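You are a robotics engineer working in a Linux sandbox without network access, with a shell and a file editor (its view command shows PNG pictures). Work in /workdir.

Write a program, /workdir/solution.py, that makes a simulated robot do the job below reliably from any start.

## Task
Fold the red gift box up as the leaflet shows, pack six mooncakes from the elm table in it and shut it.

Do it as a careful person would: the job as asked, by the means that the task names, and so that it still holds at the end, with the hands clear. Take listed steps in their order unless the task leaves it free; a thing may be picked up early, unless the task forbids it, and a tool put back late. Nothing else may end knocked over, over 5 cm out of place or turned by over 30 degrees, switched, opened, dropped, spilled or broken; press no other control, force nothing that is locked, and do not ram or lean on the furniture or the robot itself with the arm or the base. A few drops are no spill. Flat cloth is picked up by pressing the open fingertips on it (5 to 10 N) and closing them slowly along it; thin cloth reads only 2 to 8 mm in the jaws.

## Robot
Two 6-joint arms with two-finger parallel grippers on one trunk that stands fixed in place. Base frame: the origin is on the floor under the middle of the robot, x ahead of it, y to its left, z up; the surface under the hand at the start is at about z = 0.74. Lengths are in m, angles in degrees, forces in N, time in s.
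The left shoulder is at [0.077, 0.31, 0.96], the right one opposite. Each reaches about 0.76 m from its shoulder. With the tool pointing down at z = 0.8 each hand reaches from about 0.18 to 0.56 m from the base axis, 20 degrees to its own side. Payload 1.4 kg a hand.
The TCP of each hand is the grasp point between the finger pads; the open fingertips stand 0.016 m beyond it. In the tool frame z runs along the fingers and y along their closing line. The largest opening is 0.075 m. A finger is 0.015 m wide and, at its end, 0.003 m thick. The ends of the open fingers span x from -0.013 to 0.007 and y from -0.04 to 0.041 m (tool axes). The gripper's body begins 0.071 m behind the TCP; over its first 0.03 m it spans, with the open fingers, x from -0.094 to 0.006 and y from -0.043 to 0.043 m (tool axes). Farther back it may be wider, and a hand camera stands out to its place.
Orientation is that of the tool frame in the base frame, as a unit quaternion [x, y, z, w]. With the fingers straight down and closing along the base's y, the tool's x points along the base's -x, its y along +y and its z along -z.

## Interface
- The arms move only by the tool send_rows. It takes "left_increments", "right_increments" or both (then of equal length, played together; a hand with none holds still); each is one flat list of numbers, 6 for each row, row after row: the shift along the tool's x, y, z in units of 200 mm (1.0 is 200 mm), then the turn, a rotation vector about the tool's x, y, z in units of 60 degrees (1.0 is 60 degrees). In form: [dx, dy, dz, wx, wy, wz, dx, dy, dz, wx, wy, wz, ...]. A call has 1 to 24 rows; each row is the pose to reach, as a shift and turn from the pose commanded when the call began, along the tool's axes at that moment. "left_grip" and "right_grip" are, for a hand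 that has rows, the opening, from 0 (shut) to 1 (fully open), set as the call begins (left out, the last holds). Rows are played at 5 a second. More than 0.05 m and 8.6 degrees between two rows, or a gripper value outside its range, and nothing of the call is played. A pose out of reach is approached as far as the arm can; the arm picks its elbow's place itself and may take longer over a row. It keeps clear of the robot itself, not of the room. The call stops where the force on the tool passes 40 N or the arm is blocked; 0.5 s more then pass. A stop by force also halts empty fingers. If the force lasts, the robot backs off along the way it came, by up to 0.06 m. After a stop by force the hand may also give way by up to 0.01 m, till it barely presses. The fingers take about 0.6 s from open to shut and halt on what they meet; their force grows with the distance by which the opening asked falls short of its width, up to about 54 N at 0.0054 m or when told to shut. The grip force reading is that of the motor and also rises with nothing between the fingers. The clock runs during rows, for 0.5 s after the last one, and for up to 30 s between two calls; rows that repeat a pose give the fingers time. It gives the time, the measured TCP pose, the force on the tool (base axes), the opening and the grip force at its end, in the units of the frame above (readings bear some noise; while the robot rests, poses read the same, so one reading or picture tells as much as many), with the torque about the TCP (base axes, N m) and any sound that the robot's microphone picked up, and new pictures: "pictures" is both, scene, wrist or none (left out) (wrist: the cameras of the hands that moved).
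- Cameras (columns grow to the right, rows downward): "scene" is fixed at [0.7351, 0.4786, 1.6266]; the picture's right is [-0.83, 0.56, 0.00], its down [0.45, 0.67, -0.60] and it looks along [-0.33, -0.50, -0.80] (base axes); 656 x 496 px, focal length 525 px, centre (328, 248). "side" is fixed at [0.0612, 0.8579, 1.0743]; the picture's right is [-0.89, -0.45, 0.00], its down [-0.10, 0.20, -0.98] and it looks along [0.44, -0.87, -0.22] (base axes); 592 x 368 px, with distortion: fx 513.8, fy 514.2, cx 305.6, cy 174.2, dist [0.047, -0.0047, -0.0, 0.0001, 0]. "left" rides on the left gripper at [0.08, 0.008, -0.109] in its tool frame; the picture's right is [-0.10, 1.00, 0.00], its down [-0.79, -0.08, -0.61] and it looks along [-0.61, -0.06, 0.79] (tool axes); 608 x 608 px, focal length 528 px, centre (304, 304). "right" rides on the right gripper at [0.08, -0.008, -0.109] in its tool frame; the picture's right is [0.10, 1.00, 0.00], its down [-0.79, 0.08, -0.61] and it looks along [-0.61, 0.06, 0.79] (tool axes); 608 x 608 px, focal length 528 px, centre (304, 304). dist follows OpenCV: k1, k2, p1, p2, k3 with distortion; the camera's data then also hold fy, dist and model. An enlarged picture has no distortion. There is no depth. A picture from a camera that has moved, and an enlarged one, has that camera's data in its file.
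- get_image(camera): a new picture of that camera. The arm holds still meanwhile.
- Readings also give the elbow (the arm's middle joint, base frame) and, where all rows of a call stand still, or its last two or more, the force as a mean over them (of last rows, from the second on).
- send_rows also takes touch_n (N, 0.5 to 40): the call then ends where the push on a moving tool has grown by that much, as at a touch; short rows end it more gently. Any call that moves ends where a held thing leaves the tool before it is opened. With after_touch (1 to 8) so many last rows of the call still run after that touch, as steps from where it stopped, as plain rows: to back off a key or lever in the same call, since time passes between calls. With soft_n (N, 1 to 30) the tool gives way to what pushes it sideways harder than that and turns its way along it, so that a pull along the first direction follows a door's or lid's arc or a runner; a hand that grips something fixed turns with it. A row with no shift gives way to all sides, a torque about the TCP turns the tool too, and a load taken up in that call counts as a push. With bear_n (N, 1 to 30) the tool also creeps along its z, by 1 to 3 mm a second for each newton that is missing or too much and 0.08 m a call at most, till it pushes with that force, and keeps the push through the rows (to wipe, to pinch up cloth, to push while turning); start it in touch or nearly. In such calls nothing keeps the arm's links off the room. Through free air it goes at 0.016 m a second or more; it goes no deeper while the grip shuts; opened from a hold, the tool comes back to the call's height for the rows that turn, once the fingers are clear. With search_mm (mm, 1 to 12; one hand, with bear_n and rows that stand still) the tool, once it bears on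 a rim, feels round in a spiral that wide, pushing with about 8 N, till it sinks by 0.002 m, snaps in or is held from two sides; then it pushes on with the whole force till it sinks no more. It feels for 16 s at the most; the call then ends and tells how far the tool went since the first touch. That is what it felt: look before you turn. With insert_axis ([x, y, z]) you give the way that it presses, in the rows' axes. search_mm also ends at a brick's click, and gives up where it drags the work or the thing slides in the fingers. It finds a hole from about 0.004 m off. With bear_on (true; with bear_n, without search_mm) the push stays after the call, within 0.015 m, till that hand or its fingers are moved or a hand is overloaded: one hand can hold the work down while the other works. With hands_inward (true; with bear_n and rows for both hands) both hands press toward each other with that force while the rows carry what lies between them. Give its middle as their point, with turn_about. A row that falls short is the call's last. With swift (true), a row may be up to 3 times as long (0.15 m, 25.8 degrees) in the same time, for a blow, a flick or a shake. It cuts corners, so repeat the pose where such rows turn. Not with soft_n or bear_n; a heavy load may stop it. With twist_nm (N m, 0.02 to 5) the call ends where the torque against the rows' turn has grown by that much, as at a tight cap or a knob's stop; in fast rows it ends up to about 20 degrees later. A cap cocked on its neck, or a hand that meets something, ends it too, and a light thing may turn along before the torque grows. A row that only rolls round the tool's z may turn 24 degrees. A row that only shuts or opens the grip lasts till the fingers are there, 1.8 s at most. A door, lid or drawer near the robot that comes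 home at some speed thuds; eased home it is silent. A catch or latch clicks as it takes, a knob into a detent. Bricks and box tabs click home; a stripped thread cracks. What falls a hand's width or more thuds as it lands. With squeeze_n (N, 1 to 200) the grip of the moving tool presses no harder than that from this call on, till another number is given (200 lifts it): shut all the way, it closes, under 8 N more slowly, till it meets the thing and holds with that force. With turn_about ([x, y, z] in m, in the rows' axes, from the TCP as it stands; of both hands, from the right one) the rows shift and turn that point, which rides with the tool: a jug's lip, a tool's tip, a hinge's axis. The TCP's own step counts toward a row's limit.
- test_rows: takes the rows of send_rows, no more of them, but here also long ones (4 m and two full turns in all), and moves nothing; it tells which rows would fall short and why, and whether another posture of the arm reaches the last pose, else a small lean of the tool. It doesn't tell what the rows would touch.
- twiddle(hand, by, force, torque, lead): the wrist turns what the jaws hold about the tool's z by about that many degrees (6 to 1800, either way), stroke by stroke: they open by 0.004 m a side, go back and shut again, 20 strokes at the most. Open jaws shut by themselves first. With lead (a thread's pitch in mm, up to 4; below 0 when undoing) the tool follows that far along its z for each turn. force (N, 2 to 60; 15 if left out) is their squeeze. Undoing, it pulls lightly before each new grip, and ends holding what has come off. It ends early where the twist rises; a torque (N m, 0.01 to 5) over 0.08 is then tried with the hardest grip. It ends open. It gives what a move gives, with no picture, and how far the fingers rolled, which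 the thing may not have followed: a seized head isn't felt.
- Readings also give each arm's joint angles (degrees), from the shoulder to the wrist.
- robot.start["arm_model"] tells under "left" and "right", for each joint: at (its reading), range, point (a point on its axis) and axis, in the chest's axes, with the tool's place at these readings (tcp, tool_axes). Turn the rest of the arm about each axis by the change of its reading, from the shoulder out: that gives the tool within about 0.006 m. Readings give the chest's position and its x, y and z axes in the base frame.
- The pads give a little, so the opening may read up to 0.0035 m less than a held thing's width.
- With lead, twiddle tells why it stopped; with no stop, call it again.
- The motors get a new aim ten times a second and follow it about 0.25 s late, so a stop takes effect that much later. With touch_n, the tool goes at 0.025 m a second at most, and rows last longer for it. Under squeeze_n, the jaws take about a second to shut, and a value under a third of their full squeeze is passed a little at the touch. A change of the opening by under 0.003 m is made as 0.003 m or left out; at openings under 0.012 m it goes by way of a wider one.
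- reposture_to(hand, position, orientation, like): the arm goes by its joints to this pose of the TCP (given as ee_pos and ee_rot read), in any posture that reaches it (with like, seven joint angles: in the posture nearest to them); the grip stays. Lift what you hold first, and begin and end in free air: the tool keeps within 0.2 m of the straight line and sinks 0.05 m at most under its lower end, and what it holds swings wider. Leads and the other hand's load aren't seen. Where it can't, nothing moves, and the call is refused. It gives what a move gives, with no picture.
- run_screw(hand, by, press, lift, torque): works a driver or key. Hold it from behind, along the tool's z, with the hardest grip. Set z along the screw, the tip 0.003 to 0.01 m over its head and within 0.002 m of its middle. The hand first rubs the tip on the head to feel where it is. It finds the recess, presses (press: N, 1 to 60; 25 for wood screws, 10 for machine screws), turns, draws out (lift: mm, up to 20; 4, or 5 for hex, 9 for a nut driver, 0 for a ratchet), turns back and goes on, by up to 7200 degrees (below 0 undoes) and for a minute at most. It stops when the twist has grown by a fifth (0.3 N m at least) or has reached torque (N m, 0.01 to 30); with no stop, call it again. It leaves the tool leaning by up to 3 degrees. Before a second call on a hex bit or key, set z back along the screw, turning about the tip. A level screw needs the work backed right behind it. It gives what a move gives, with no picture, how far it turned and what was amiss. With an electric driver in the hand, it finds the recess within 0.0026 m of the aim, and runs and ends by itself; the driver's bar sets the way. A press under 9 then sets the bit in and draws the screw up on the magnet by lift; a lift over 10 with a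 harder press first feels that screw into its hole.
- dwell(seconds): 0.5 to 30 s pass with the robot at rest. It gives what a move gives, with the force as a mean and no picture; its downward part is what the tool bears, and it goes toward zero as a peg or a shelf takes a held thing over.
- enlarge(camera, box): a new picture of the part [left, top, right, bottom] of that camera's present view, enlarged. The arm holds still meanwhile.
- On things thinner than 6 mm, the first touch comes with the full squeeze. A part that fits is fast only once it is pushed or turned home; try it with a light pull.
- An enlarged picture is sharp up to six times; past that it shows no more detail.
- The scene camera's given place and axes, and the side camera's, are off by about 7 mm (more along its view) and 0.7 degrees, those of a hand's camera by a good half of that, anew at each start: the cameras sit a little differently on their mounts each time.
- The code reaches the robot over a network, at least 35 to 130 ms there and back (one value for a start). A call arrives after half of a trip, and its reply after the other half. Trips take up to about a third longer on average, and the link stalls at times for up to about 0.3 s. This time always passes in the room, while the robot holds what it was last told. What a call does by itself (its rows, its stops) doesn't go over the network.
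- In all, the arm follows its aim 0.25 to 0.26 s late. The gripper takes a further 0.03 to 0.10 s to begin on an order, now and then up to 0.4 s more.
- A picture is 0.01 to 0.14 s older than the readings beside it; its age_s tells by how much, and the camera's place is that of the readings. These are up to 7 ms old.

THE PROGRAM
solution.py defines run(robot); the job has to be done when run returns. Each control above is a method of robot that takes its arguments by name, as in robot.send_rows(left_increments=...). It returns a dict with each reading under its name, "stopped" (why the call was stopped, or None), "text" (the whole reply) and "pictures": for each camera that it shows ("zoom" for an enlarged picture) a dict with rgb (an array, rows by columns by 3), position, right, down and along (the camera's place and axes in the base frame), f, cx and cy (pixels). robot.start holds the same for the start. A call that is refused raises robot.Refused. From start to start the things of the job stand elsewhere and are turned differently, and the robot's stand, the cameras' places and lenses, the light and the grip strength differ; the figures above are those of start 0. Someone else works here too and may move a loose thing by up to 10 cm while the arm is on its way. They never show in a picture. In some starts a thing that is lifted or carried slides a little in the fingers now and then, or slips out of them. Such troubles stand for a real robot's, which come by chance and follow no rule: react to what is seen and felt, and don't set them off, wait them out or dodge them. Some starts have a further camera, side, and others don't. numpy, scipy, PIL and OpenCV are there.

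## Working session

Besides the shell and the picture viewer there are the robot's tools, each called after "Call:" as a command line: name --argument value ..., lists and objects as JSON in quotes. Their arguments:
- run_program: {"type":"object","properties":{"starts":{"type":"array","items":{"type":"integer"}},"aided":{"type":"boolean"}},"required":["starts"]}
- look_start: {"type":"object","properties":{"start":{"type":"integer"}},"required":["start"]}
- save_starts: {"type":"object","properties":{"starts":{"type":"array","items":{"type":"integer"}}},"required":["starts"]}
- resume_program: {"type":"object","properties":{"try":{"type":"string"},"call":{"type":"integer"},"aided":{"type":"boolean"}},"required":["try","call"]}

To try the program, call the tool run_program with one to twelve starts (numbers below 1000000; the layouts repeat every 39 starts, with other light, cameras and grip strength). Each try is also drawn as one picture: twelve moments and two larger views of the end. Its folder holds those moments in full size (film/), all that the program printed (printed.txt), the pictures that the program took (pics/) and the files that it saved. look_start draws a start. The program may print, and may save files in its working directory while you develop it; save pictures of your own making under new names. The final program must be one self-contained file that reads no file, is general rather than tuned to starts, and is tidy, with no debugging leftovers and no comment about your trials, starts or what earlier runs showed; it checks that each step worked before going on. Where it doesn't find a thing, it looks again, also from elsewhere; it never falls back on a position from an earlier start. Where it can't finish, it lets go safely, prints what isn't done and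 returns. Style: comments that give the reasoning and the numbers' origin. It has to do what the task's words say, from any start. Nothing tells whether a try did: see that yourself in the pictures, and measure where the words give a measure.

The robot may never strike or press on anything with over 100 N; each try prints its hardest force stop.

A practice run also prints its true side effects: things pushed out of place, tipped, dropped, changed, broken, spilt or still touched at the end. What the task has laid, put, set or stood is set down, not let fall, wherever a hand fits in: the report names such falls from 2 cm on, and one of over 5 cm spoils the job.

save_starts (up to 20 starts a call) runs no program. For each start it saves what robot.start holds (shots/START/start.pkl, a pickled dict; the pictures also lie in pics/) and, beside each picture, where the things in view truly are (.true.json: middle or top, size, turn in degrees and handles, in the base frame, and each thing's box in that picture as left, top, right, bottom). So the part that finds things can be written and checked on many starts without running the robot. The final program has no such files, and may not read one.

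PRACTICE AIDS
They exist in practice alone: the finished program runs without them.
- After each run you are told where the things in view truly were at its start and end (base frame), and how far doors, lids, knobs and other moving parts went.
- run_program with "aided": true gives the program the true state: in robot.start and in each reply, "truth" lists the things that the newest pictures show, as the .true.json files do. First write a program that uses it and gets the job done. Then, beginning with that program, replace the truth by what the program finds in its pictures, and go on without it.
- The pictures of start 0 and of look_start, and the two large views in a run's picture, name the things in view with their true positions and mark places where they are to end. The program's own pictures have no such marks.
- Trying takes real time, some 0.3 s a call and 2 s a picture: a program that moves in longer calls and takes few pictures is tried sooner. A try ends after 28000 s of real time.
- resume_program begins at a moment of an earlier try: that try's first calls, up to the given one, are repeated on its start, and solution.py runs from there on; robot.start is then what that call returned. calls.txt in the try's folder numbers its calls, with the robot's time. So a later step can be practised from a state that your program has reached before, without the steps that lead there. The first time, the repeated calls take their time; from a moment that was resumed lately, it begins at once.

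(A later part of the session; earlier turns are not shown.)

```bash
        cell.both({side: [k[1].slack(0.005 * Z), k[1].slack(-0.004 * Z), k[1]] for side, k in keys.items()})
        cell.both({side: k[2:5] for side, k in keys.items()}, (0.015, 6, 6), hold=1)
        cell.both({side: [k[4].slack(), k[5]] for side, k in keys.items()}, STEADY)
        cell.belief.box = blend(cell.belief.box, self.goal, 0.7)
        cell.belief.loosen(0.03, 0)


class Carry(Task):
    """Once a wall stands, one hand slides the box by it."""

    def __init__(self, cell, goal):
        super().__init__(cell)
        self.goal, self.motion = goal, inverse(cell.belief.box) @ goal
        walls = [("side", s) for s in (NEAR, FAR) if self.folds["side", s] > 15]
        self.grid = [["front"] if front_is_rolled(self.folds) else walls, (0, -0.04, 0.04), SLANTS, FLIPS]

    def keys(self, wall, along, slant, flip):
        if wall == "front":
            above, down = Clamp(self.cell).keys(slant, flip, along)
            key = down
        else:
            bite = Bite(wall, along, slant, flip)
            down, key = bite.straddle(0.066, 0.012), bite.held({wall: 90}, 0.016)
            above = down.slack(0.06 * Z)
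        end = moved(key, self.motion, 1)
        return ([above, down] + [moved(key.but(0.002 * Z), self.motion, u) for u in (0, 0.33, 0.67, 1)]
                + [end, end.but(back=0.05, width=0.026)])

    def cost(self, wall, along, slant, flip):
        return abs(slant) / 300 + 2 * abs(along) + 0.3 * (self.folds[wall] < 45)

    def do(self, way, aid):
        cell, side, keys, (wall, *how) = self.cell, way.side, self.approach(way, aid), way.how
        if wall == "front":
            cell.do(side, keys[1], hold=1)
            cell.pinch(side, keys[1], Clamp.THICKNESS)
        else:
            take_side(cell, side, Bite(wall, *how))
            cell.belief.expect({wall: max(self.folds[wall], 48)})
        cell.do(side, *keys[2:7], pace=(0.012, 4, 8), hold=2)
        cell.let_go(side, keys[6])
        cell.belief.box = self.goal
        cell.belief.loosen(0.01, 0)


# Both wrists reach round the box best when it stands so, its lid toward the right shoulder.
BEST_PLACE = np.array([0.42, 0.06, 156])
PLACES = grid(np.arange(0.36, 0.52, 0.03), np.arange(-0.06, 0.13, 0.03), range(140, 213, 8))


def clear_way(cell, goal):
    """Whether the box keeps on the table and off the cakes and the leaflet as it slides to a pose."""
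    room, box = cell.room, cell.belief.box
    outline = apply(fold(np.degrees(cell.belief["folds"]))[RIM_PANEL[::3]], RIM_AT[::3])
    points = spread(blend(box, goal, np.linspace(0, 1, 9)), outline)
    gaps = np.min([from_cakes(points, np.reshape(room.loose, (-1, 3))).min(1),
                   cdist(points[:, ::3].reshape(-1, 3), room.leaflet).reshape(9, -1).min(1) - 0.01,
                   points[..., 1].min(1) - room.end - 0.01,
                   points[:, RIM_PANEL[::3] == 0, 0].min(1) - room.edge + 0.01], 0)
    return gaps[-1] > min(0.012, gaps[0] + 0.002) and gaps.min() > min(0.008, gaps[0] - 0.002)


def better_place(cell, tasks, to_beat):
    """A move of the box after which all these tasks score better, as a task with its plan; else None."""
    box, best = cell.belief.box, None
    here = np.array([*box[:2, 3], yaw_of(box) % 360])
    costs = length((PLACES - BEST_PLACE) / [0.4, 0.6, 200]) + length((PLACES - here) / [2, 2, 800])
    mover = Drag if max(cell.belief.folds["side", s] for s in (NEAR, FAR)) < 15 else Carry
    tests = 0
    for k in np.argsort(costs):
        if 0.8 - costs[k] <= to_beat or tests >= 60:
            break
        goal = on_table(*PLACES[k])
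        if length((PLACES[k] - here) / [0.02, 0.02, 6]) < 1 or not clear_way(cell, goal):
            continue
        tests += 1
        score = min([0.8] + [task.plan(goal, 12)[0] for task in tasks]) - costs[k]
        for share in (1, 0.55) if score > to_beat else ():
            move = mover(cell, blend(box, goal, share))
            plan = move.plan(box, 20)
            if plan[0] > 0.2:
                score -= (1 - share) / 3
                if score > to_beat:
                    best, to_beat = (move, plan), score
                break
            tests += 3
    return best


# ------------------------------------------------------------------------------------------------
# Packing. The spots leave 10 mm between cakes, and room along the walls for the wings and the flap.

SPOTS = [np.array([x, y, CARD + CAKE_HEIGHT]) for x, y in MM * grid((-58, 0, 58), (37, -20))]
TILTS = (8, 18, 30, 40, 47, 53)
CAKE_SQUEEZE = 4  # cakes keep a dent from 7 N on


def round_cake(top, tilt, azimuth, width):
    """The jaws round a cake's upper part. With the same tilt at both ends, it is set down level."""
    R = aim(heading(azimuth, tilt), -heading(azimuth))
    return Key(pose(R, top - 0.017 * Z + 0.007 * heading(azimuth) * np.sin(np.radians(tilt))), width, touch=("floor",))


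class Pick(Task):
    def __init__(self, cell, cake):
        self.cell, self.cake, self.name = cell, cake, ("pick", *np.round(cake[:2], 1))
        self.grid = [TILTS, range(60, 301, 15)]

    def keys(self, tilt, azimuth):
        key = round_cake(apply(inverse(self.cell.belief.box), self.cake), tilt, azimuth, 0.068)
        return [key.but(0.03 * Z, back=0.06), key.but(0.03 * Z), key]

    def obstacles(self, box):
        cakes = super().obstacles(box)
        return cakes[length(cakes - self.cake) > 0.02]


class Put(Task):
    def __init__(self, cell, spots):
        self.cell, self.name, self.spots = cell, ("put", len(cell.room.packed)), spots
        self.grid = [TILTS, range(60, 301, 15), range(len(spots))]

    def keys(self, tilt, azimuth, spot):
        key = round_cake(self.spots[spot], tilt, azimuth, 0.054)
        return [key.but(0.055 * Z), key.but(0.025 * Z), key]


def by_tilt(task, side):
    """A hand's best way for each tilt."""
    return {way.how[0]: way for way in task.ways(task.cell.belief.box, side, 120)[::-1]}


class Pack(Task):
    """Bring one cake to the next free spot, or, where no wrist can do that in one go, nearer first."""

    def __init__(self, cell):
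        self.cell, self.name = cell, f"cake {len(cell.room.packed) + 1}"

    def match(self, spots):
        self.put = Put(self.cell, spots)
        best = -9, None, None
        for side in SIDES:
            puts = by_tilt(self.put, side)
            for pick in self.picks:
                for tilt, way in pick.by_tilt[side].items():
                    if tilt in puts:
                        # Cakes that lie far off need a flat hand, for which there is room only early on.
                        score = min(way.score, puts[tilt].score, 0.6) - abs(tilt - 18) / 400 + 0.1 * pick.cake[0]
                        best = max(best, (score, (pick, way), puts[tilt]), key=lambda plan: plan[0])
        return best

    def plan(self, box, count=None):
        room = self.cell.room
        self.picks = [Pick(self.cell, cake) for cake in room.loose]
        for pick in self.picks:
            pick.by_tilt = {side: by_tilt(pick, side) for side in SIDES}
        spot = next((spot for spot in SPOTS if all(length(spot - cake) > 0.035 for cake in room.packed)), SPOTS[-1])
        return self.match([spot])

    def blame(self, way, aid):
        if way:
            way[0].blame(way[1], None)
            self.put.blame(aid, None)

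    def carriage(self, side, start, end):
        """Keys from over one place to over another, no higher than a cake must be to pass what is below it."""
        cell, box, best = self.cell, self.cell.belief.box, (-np.inf, None)
        outline = apply(fold(np.degrees(cell.belief["folds"]))[RIM_PANEL], RIM_AT)
        cakes = apply(inverse(box), cell.room.all_cakes(box))
        a, b, swing = start.T[:3, 3], end.T[:3, 3], yaw_of(end.T @ inverse(start.T))
        for via in ((a + b) / 2, (0.17, a[1], 0), (0.17, a[1] / 2, 0), (-0.17, a[1], 0), (-0.17, a[1] / 2, 0)):
            corners = np.array([a, via, (via[0], b[1] + (via[1] - b[1]) / 2, 0), b])[:, :2]
            run = np.r_[0, np.cumsum(length(np.diff(corners, axis=0)))]
            shares = np.linspace(0, 1, int(run[-1] / 0.02) + 2)
            places = np.column_stack([np.interp(shares * run[-1], run, corners[:, k]) for k in (0, 1)])
            below = np.maximum(np.where(cdist(places, outline[:, :2]) < 0.04, outline[:, 2], 0).max(1),
                               np.where(cdist(places, cakes[:, :2]) < 0.062, cakes[:, 2], 0).max(1, initial=0))
            heights = ndimage.maximum_filter1d(below, 3) + 0.011 + a[2]
            keys = [start.but(T=pose(turn(Z, swing * u) @ start.T[:3, :3], [*place, z]), width=0.048, touch=())
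                    for u, place, z in zip(shares, places, heights)]
            batch = Batch(keys, self.folds)
            q = cell.joints(side, batch, box)[0]
            score = cell.hands[side].spare(q).min()
            if score > -0.2:
                clear = cell.clearance(side, batch, np.arange(len(keys)), box, q, q, cell.room.all_cakes(box))[0]
                score = min(score, clear[1:-1].min(), 0.5) - 8 * heights.max() - run[-1]
                best = max(best, (score, keys), key=lambda option: option[0])
        if best[1] is None:
            raise Trouble("there is no way to the box for this cake")
        return best[1]

    def do(self, way, aid):
        cell, room, (pick, way), side = self.cell, self.cell.room, way, aid.side
        cell.travel({side: pick.keys(*way.how)[0]})
        view = cell.belief.admit(cell.picture(side))
        near = [cake for cake in room.notice(cell.belief, view) if length(cake - pick.cake) < 0.03]
        if not near:
            room.loose = [cake for cake in room.loose if cake is not pick.cake]
            raise Trouble("a cake isn't where it was")
        pick.cake = near[0]
        room.loose = [cake for cake in room.loose if cake is not pick.cake]
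        picks, puts = pick.keys(*way.how), self.put.keys(*aid.how)
        keys = self.carriage(side, picks[2], puts[2])
        cell.do(side, *picks[1:], pace=(0.014, 6, 8), hold=1)
        cell.pinch(side, picks[2], 2 * CAKE_RADIUS, CAKE_SQUEEZE)
        try:
            cell.do(side, *keys, pace=(0.03, 7, 12), hold=1, holding=True)
            cell.hands[side].anchor()
            cell.check_grip(side, 2 * CAKE_RADIUS)
        except Trouble:
            if cell.hands[side].width > 0.03:
                cell.do(side, *keys[int(np.argmin([length((key.T - cell.tip(side))[:3, 3]) for key in keys]))::-1], picks[2])
            raise
        cell.do(side, puts[2], pace=SLOW, hold=1)
        cell.do(side, puts[2], grip=puts[2].width, squeeze_n=FULL_SQUEEZE, hold=2)
        room.packed.append(self.put.spots[aid.how[2]])
        cell.do(side, *puts[1::-1])
E
cat > src/7_main.py <<'E'


# ------------------------------------------------------------------------------------------------
# The job.

GOES = 5        # at any one step
GOOD = 0.45     # a plan that scores less is a reason to move the box first


def next_task(cell, goes):
    """The first of the leaflet's steps that the creases show to be undone; None when the box is shut."""
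    folds = cell.belief.folds

    def short(name, wanted, enough):
        """After two goes at a crease, a smaller angle has to do."""
        return folds[name] < (wanted if goes[name] < 2 else enough)

    opening = 180 - folds["back"] - folds["lid"]
    if not front_is_rolled(folds):
        if min(folds["side", s] for s in (NEAR, FAR)) < 12:
            return RaiseSides(cell)
        for name in (("side", NEAR), ("side", FAR)):
            if short(name, 79, 70):
                return FoldSide(cell, name)
        for s, (ear, wanted, enough) in ((s, end) for end in (("back ear", 81, 72), ("front ear", 66, 50)) for s in (NEAR, FAR)):
            if short((ear, s), wanted, enough):
                return FoldEar(cell, (ear, s))
        return CreaseRim(cell) if folds["rim"] + folds["inner"] < 35 else RollFront(cell)
    if cell.clicks < 2 and goes["LockFront"] < 3:
        return LockFront(cell, (0, 0.05, -0.05)[goes["LockFront"]])
    if opening < 15 and len(cell.room.packed) >= len(SPOTS):
        return PressLid(cell) if opening > 4 or not goes["PressLid"] else None
    if opening > 150 and not cell.room.packed and folds["flap"] < 30:
        return LiftLid(cell)
    for name in (("wing", FAR), ("wing", NEAR)):
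        if short(name, 81, 72):
            return FoldWing(cell, name)
    if short("flap", 56, 45):
        return FoldFlap(cell)
    return Pack(cell) if len(cell.room.packed) < len(SPOTS) else ShutLid(cell)


def advance(cell, task, goes):
    """Do a task, or move the box if the task has too little room where the box stands."""
    score, way, aid = task.plan(cell.belief.box)
    if score < GOOD and goes["moves", task.name] < 4 and not isinstance(task, Pack):
        move = better_place(cell, [task], score - 0.1)
        if move:
            goes["moves", task.name] += 1
            task, (score, way, aid) = move
    goes[task.name] += 1
    if score < -0.8:
        raise Trouble("no way is free")
    try:
        task.do(way, aid)
    except Trouble:
        task.blame(way, aid)
        raise


def run(robot):
    cell, goes = Cell(robot), collections.Counter()
    try:
        cell.calibrate()
        for _ in range(70):
            task = next_task(cell, goes)
            if task is None:
                return
            if goes[task.name] >= GOES:
                raise Trouble(f"{task.name} doesn't work out")
            try:
                advance(cell, task, goes)
            except Trouble as trouble:
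                print(f"{task.name}: {trouble}")
                cell.back_off()
            cell.look()
        raise Trouble("it takes too many steps")
    except Trouble as trouble:
        cell.back_off()
        print(f"Not done: {trouble}.")
E
```

```text
(no output)
```

```bash
cd /workdir; ls; wc -l src/*
```

```text
dev
pics
runs
shots
solution.py
src
start0
view
   189 src/1_math.py
   106 src/2_carton.py
    74 src/3_body.py
   528 src/4_sight.py
   497 src/5_cell.py
   866 src/6_steps.py
    80 src/7_main.py
  2340 total
```

```bash
cd /workdir; cat src/1* src/2* src/3*
```

```text
"""Fold the red gift box as its leaflet shows, pack six mooncakes in it and shut it.

The cameras track a model of the carton (its pose and all its creases). The program looks, picks
the first step of the leaflet that isn't done, does it and looks again, so a step that failed or
came undone is simply done anew. Lengths are in m, angles in degrees and forces in N, unless a
name or a comment says otherwise.
"""
import collections
import contextlib
import copy
import functools
import itertools
import re

import cv2
import numpy as np
from scipy import ndimage
from scipy.spatial.distance import cdist
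from scipy.spatial.transform import Rotation

X, Y, Z = np.eye(3)
NONE = np.zeros(3)
MM = 0.001
SIDES = ("left", "right")
TABLE = 0.74


class Trouble(Exception):
    """A step can't go on as planned."""


# ------------------------------------------------------------------------------------------------
# Geometry. Poses are 4 x 4 matrices; most helpers also take whole arrays of them.

def length(v):
    return np.sqrt((np.asarray(v) ** 2).sum(-1))


def unit(v):
    return np.asarray(v, float) / np.maximum(length(v), 1e-12)[..., None]


def cross(a, b):
    a, b = np.asarray(a), np.asarray(b)
    return a[..., [1, 2, 0]] * b[..., [2, 0, 1]] - a[..., [2, 0, 1]] * b[..., [1, 2, 0]]


def pose(rotation=np.eye(3), position=NONE):
    T = np.zeros(np.broadcast_shapes(np.shape(rotation)[:-2], np.shape(position)[:-1]) + (4, 4))
    T[..., :3, :3], T[..., :3, 3], T[..., 3, 3] = rotation, position, 1
    return T


def shift(position):
    return pose(position=position)


def rotate(T, vectors):
    return (T[..., :3, :3] @ np.asarray(vectors, float)[..., None])[..., 0]


def apply(T, points):
    """Each pose moves the point that broadcasting pairs it with."""
    if T.ndim == 2:
        return np.asarray(points, float) @ T[:3, :3].T + T[:3, 3]
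    return rotate(T, points) + T[..., :3, 3]


def spread(T, points):
    """Each pose moves all the points."""
    return points @ T[..., :3, :3].swapaxes(-1, -2) + T[..., None, :3, 3]


def inverse(T):
    back = T[..., :3, :3].swapaxes(-1, -2)
    return pose(back, -rotate(back, T[..., :3, 3]))


def hinge(point, axis):
    """The generator of turns about a line."""
    A = np.zeros((4, 4))
    A[:3, :3] = cross(np.eye(3), unit(axis))
    A[:3, 3] = -A[:3, :3] @ point
    return A


def spin(A, degrees):
    """Rodrigues' formula for a generator."""
    angle = np.radians(degrees)[..., None, None]
    return np.eye(A.shape[-1]) + np.sin(angle) * A + (1 - np.cos(angle)) * (A @ A)


def turn(axis, degrees):
    return spin(cross(np.eye(3), unit(axis)), degrees)


def nudge(six):
    """A small motion: a shift and a rotation vector in radians."""
    return pose(turn(six[3:], np.degrees(length(six[3:]))), six[:3])


def rotvec(T):
    return Rotation.from_matrix(T[..., :3, :3]).as_rotvec()


def on_table(x, y, yaw):
    return pose(turn(Z, yaw), np.stack(np.broadcast_arrays(x, y, TABLE), -1))


def yaw_of(T):
    return np.degrees(np.arctan2(T[..., 1, 0], T[..., 0, 0]))


def blend(A, B, share):
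    """Part of the way between two poses on the table."""
    return on_table(*(A[..., k, 3] + share * (B[..., k, 3] - A[..., k, 3]) for k in (0, 1)),
                    yaw_of(A) + share * yaw_of(inverse(A) @ B))


def heading(azimuth, tilt=90):
    """A direction by its azimuth and its tilt from straight down."""
    a, t = np.radians([azimuth, tilt])
    return np.array([np.cos(a) * np.sin(t), np.sin(a) * np.sin(t), -np.cos(t)])


def aim(along, camera_side):
    """Tool axes with the fingers along a direction and the tool's x (the camera) toward a side."""
    z = unit(along)
    x = unit(camera_side - z * np.dot(camera_side, z))
    return np.column_stack([x, cross(z, x), z])


def angle_about(a, b, axis):
    return np.degrees(np.arctan2(cross(a, b) @ axis, (a * b).sum(-1) - (a @ axis) * (b @ axis)))


def grid(*ranges):
    return np.array(list(itertools.product(*ranges)), float)


class Chain:
    """The six joints of an arm, from robot.start["arm_model"], whose third entry never moves."""

    USED = [0, 1, 3, 4, 5, 6]

    def __init__(self, model, chest):
        self.at, self.range, point, axis = (np.array(model[key])[self.USED]
                                            for key in ("at", "range", "point", "axis"))
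        self.point, self.axis = p, a = apply(chest, point), unit(rotate(chest, axis))
        self.hinges = [hinge(*line) for line in zip(p, a)]
        self.tool = chest @ pose(Rotation.from_matrix(np.transpose(model["tool_axes"])).as_matrix(), model["tcp"])
        # The last two axes meet in the wrist point, which makes the inverse a closed form.
        self.wrist = p[5] + a[5] * np.dot(p[4] - p[5], a[5])
        self.wrist_in_tool = apply(inverse(self.tool), self.wrist)

    def forward(self, q):
        """The tool's pose, and a point on each joint's axis with its direction."""
        steps = [spin(A, q[..., j] - self.at[j]) for j, A in enumerate(self.hinges)]
        frames = np.stack(list(itertools.accumulate(steps, np.matmul)), -3)
        return frames[..., 5, :, :] @ self.tool, apply(frames, self.point), rotate(frames, self.axis)

    def joints(self, T):
        """Joint angles (elbow up) for a tool pose; NaN beyond the arm's length."""
        p, a, n = self.point, self.axis, self.axis[1]
        pan = angle_about(self.wrist - p[0], apply(T, self.wrist_in_tool) - p[0], a[0])
        T = spin(self.hinges[0], -pan) @ T
        pitch = angle_about(self.wrist - p[3], T[..., :3, 2], n)
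        reach = apply(T, self.wrist_in_tool) - turn(n, pitch) @ (self.wrist - p[3]) - p[1]
        upper, fore = p[2] - p[1], p[3] - p[2]
        lu, lf, d = (length(cross(v, n)) for v in (upper, fore, reach))
        bend = (d * d - lu * lu - lf * lf) / (2 * lu * lf)
        elbow = np.degrees(np.arccos(np.where(abs(bend) <= 1, bend, np.nan))) - angle_about(upper, fore, n)
        shoulder = angle_about(upper + turn(n, elbow) @ fore, reach, n)
        R = turn(n, -pitch) @ T[..., :3, :3]
        lean = angle_about(self.tool[:3, 2], R[..., 2], a[4])
        roll = angle_about(self.tool[:3, 0], rotate(turn(a[4], -lean), R[..., 0]), a[5])
        q = np.stack([pan, shoulder, elbow * np.sign(a[2] @ n),
                      (pitch - shoulder - elbow) * np.sign(a[3] @ n), lean, roll], -1)
        middle = self.range.mean(1)
        return (self.at + q - middle + 180) % 360 - 180 + middle

    def weight_torques(self, q):
        """What each joint carries (N m), for link masses that are usual in so light an arm."""
        T, p, a = self.forward(q)
        centres = np.concatenate([(p[..., 1:4, :] + p[..., 2:5, :]) / 2,
                                  spread(T, np.array([self.wrist_in_tool, [-0.044, 0, -0.09]]))], -2)
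        weights = -9.81 * np.outer([1.5, 1.0, 0.5, 0.4, 0.75], Z)
        moments = (cross(centres[..., None, :, :] - p[..., None, :], weights) * a[..., None, :]).sum(-1)
        return np.triu(moments, -1).sum(-1)


# ------------------------------------------------------------------------------------------------
# The carton. Box frame: the origin is on the table under the middle of the floor panel, y points
# to the lid, z up; +x is the "near" side. The outlines are the die line in mm, measured on
# pictures of the flat blank. Creases lie in the card's middle plane.

CARD = 2.7 * MM
NEAR, FAR = 1, -1
CAKE_RADIUS, CAKE_HEIGHT = 24 * MM, 26 * MM


def die_line():
    """name: (parent, point on the crease, axis that folds the panel up, outline anticlockwise)."""
    def mirrored(*half):
        return list(half) + [(-x, y) for x, y in half[::-1]]

    panels = {
        "floor": (None, (0, 0), X, mirrored((96.4, -74.1), (96.4, 74.2))),
        "front": ("floor", (0, -74.1), -X, mirrored((97.9, -115.2), (97.9, -74.1))),
        "rim": ("front", (0, -115.2), -X, mirrored((94.1, -121.9), (94.1, -115.2))),
        "inner": ("rim", (0, -121.9), -X, mirrored((90.9, -162), (94.1, -121.9))),
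        "back": ("floor", (0, 74.2), X, mirrored((96.4, 74.2), (96.4, 115.2))),
        "lid": ("back", (0, 115.2), X, mirrored((92.5, 115.2), (92.5, 253.1))),
        "flap": ("lid", (0, 253.1), X, mirrored((87, 253.1), (75.5, 285.6))),
    }
    halves = {
        "side": ("floor", (96.4, 0), -Y, [(96.4, -70.7), (137.5, -70.7), (137.5, 70.7), (96.4, 70.7)]),
        "front ear": ("side", (118, -70.7), -X,
                      [(100, -70.7), (100, -124.8), (125.7, -124.8), (135.6, -104.8), (135.6, -70.7)]),
        "back ear": ("side", (118, 70.7), X,
                     [(100, 70.7), (135.6, 70.7), (135.6, 98.9), (125.6, 118.8), (100, 118.8)]),
        "wing": ("lid", (92.2, 184), -Y, [(92.2, 121.1), (96.9, 122.1), (101.9, 124.4), (110.7, 132.9),
                                          (117.9, 143.5), (125, 157.4), (125, 233.5), (92.2, 245.9)]),
    }
    for (name, (parent, (x, y), axis, outline)), s in itertools.product(halves.items(), (NEAR, FAR)):
        panels[name, s] = ((parent, s) if parent in halves else parent, (s * x, y), axis * [1, s, 1],
                           [(s * a, b) for a, b in outline[::s]])
    return {name: (parent, np.array([x * MM, y * MM, CARD / 2]), axis, np.array(outline) * MM)
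            for name, (parent, (x, y), axis, outline) in panels.items()}


def lineage(name):
    """The creases between a panel and the floor, its own first."""
    return [] if name == "floor" else [name] + lineage(PANELS[name][0])


def borders(outline):
    """The corners of an outline, each with the step to the next and that edge's outward normal."""
    steps = np.roll(outline, -1, 0) - outline
    return outline, steps, unit(steps[:, ::-1] * [1, -1])


def half_planes(outline):
    """An outline as eight half planes (normal x, normal y, offset)."""
    corners, _, normals = borders(outline)
    return np.resize(np.column_stack([normals, (normals * corners).sum(1)]), (8, 3))


PANELS = die_line()
NAMES = list(PANELS)
CREASES = NAMES[1:]
HINGES = {name: hinge(*PANELS[name][1:3]) for name in CREASES}
HALF_PLANES = np.array([half_planes(panel[3]) for panel in PANELS.values()])
CARRIES = np.array([[crease in lineage(name) for name in NAMES] for crease in CREASES])


def fold(angles):
    """Each panel's motion from its place in the flat blank, for the creases' angles in their order."""
    motions = np.zeros(angles.shape[:-1] + (len(NAMES), 4, 4)) + np.eye(4)
    for k, name in enumerate(CREASES):
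        parent = motions[..., NAMES.index(PANELS[name][0]), :, :]
        motions[..., k + 1, :, :] = parent @ spin(HINGES[name], angles[..., k])
    return motions


def motion_of(name, folds):
    return functools.reduce(np.matmul, [spin(HINGES[c], folds.get(c, 0.0)) for c in lineage(name)[::-1]])


def on_panel(name, along, out, up=0.0):
    """A point of the flat blank by its place along a crease, out from it and over the card's middle."""
    _, point, axis, _ = PANELS[name]
    return point + along * axis + out * cross(Z, axis) + up * Z


def beside(local):
    """How far points lie outside the outlines; the points are given in each panel's own frame."""
    planes = HALF_PLANES.astype(local.dtype)
    return (planes[..., :2] @ local[..., :2].swapaxes(-1, -2) - planes[..., 2:]).max(-2)


def panel_rims(spacing=5 * MM):
    """Points round each panel: place, outward normal, panel number, and whether the card is cut there."""
    rows = [(*(corner + share * step), *normal, number)
            for number, panel in enumerate(PANELS.values()) for corner, step, normal in zip(*borders(panel[3]))
            for count in [int(length(step) / spacing)] for share in (np.arange(count) + 0.5) / max(count, 1)]
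    rows = np.array(rows)
    at, out = (np.column_stack([rows[:, k:k + 2], 0 * rows[:, 0]]) for k in (0, 2))
    # The two tabs stand 2.9 mm proud of the inner wall's free edge.
    at[(at[:, 1] < -161 * MM) & (abs(abs(at[:, 0]) - 53 * MM) < 17 * MM), 1] -= 2.9 * MM
    cut = beside(np.tile(at + 1.5 * MM * out, (len(NAMES), 1, 1))).min(0) > 0
    return at + CARD / 2 * Z, out, rows[:, 4].astype(int), cut


RIM_AT, RIM_OUT, RIM_PANEL, RIM_CUT = panel_rims()


# ------------------------------------------------------------------------------------------------
# The robot's shape as balls (x, y, z, radius), for choosing poses that touch nothing and for
# masking the arms in pictures. The sizes are the task's, filled in from pictures of the gripper.

TIP = shift(16 * MM * Z)                          # the fingertips' middle in the tool frame
JAWS = 75 * MM
STIFFNESS = np.array([80, 80, 80, 10, 10, 10.0])  # N m per radian that a joint lags its command


def finger_balls():
    """One finger in the tip frame, its inner face at y = 0: a wedge that widens away from the camera."""
    balls = []
    for back in (2, 7, 13, 20, 28, 37, 47, 58, 70):
        radius = np.interp(back, [0, 26, 70], [1.5, 3.8, 11])
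        heel = np.interp(back, [0, 46, 61, 70], [-6, -40, -55, -88]) + radius
        count = 2 + int((6 - radius - heel) / (radius + 5))
        balls += [(x, radius, -back, radius) for x in np.linspace(6 - radius, heel, count)]
    return np.array(balls) * MM


FINGER = finger_balls()
HAND = np.vstack([FINGER, FINGER * [1, -1, 1, 1],
                  MM * grid((-80, -56, -32, -8), (-30, -10, 10, 30), [-96], [15]),  # the palm
                  MM * grid([-44], [0], (-125, -150, -180), [32]),                  # its motor
                  MM * np.array([(10, 0, -160, 12), (36, 0, -152, 12), (62, 0, -144, 12),
                                 (90, 0, -136, 22)])])                              # the camera
JAW_OF = np.repeat([1, -1, 0], [len(FINGER), len(FINGER), len(HAND) - 2 * len(FINGER)])
FINGER_END = (JAW_OF != 0) & (HAND[:, 2] > -22 * MM)
ARM_RADII = np.array([0.032] * 3 + [0.04] * 9)
# Enough of a hand's and an arm's balls for a first choice among many poses.
COARSE = np.r_[0, 12, 20, 26, 31, 35, 36, 48, 56, 62, 67, 71, 72, 75, 84, 87:len(HAND) + len(ARM_RADII)]
RADII = np.r_[HAND[:, 3], ARM_RADII]


def hand_centres(T, width):
    return spread(T, HAND[:, :3] + np.multiply.outer(width, np.outer(JAW_OF / 2, Y)))


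def body_centres(chain, q, width):
    """The hand, the wrist's motor, the forearm and the upper arm."""
    T, p, a = chain.forward(q)
    p, a, wrist = np.moveaxis(p, -2, 0), a[..., 4, :], apply(T, chain.wrist_in_tool)
    arm = ([wrist + 0.035 * a, wrist + 0.068 * a, (wrist + 0.05 * a + p[3]) / 2]
           + [p[3] + (p[2] - p[3]) * u for u in (0, 0.2, 0.4, 0.6, 0.8, 1)]
           + [p[2] + (p[1] - p[2]) * u for u in (0.25, 0.5, 0.75)])
    return np.concatenate([hand_centres(T @ TIP, width), np.stack(arm, -2)], -2)


def between(a, b):
    """The gap between two arms, each given by the centres of its balls in any number of poses."""
    a, b = (centres[..., COARSE, :].reshape(-1, 3) for centres in (a, b))
    return (cdist(a, b) - np.resize(RADII[COARSE], len(a))[:, None] - np.resize(RADII[COARSE], len(b))).min()


def from_trunk(centres):
    """The distance from the beam and the arms' feet, as wide as the robot's own check takes them."""
    x, y, z = np.moveaxis(centres, -1, 0)
    beam = np.hypot(np.maximum(x - 0.162, 0), np.maximum(abs(z - 0.8165) - 0.0415, 0))
    feet = np.sqrt((x - 0.06) ** 2 + (abs(y) - 0.3) ** 2 + np.maximum(z - 0.96, 0) ** 2) - 0.07
    return np.minimum(beam, feet)


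def from_panels(motions, centres):
    """The distance of each centre from each panel."""
    local = spread(inverse(motions), centres[..., None, :, :]).astype(np.float32)
    return np.hypot(np.maximum(beside(local), 0), np.maximum(abs(local[..., 2] - CARD / 2) - CARD / 2, 0))


def from_cakes(centres, cakes):
    """The distance of each centre from the nearest cake; cakes are given by the middles of their tops."""
    offsets = centres[..., None, :] - cakes
    return np.hypot(np.maximum(length(offsets[..., :2]) - CAKE_RADIUS, 0), np.maximum(offsets[..., 2], 0)).min(-1, initial=1)
```

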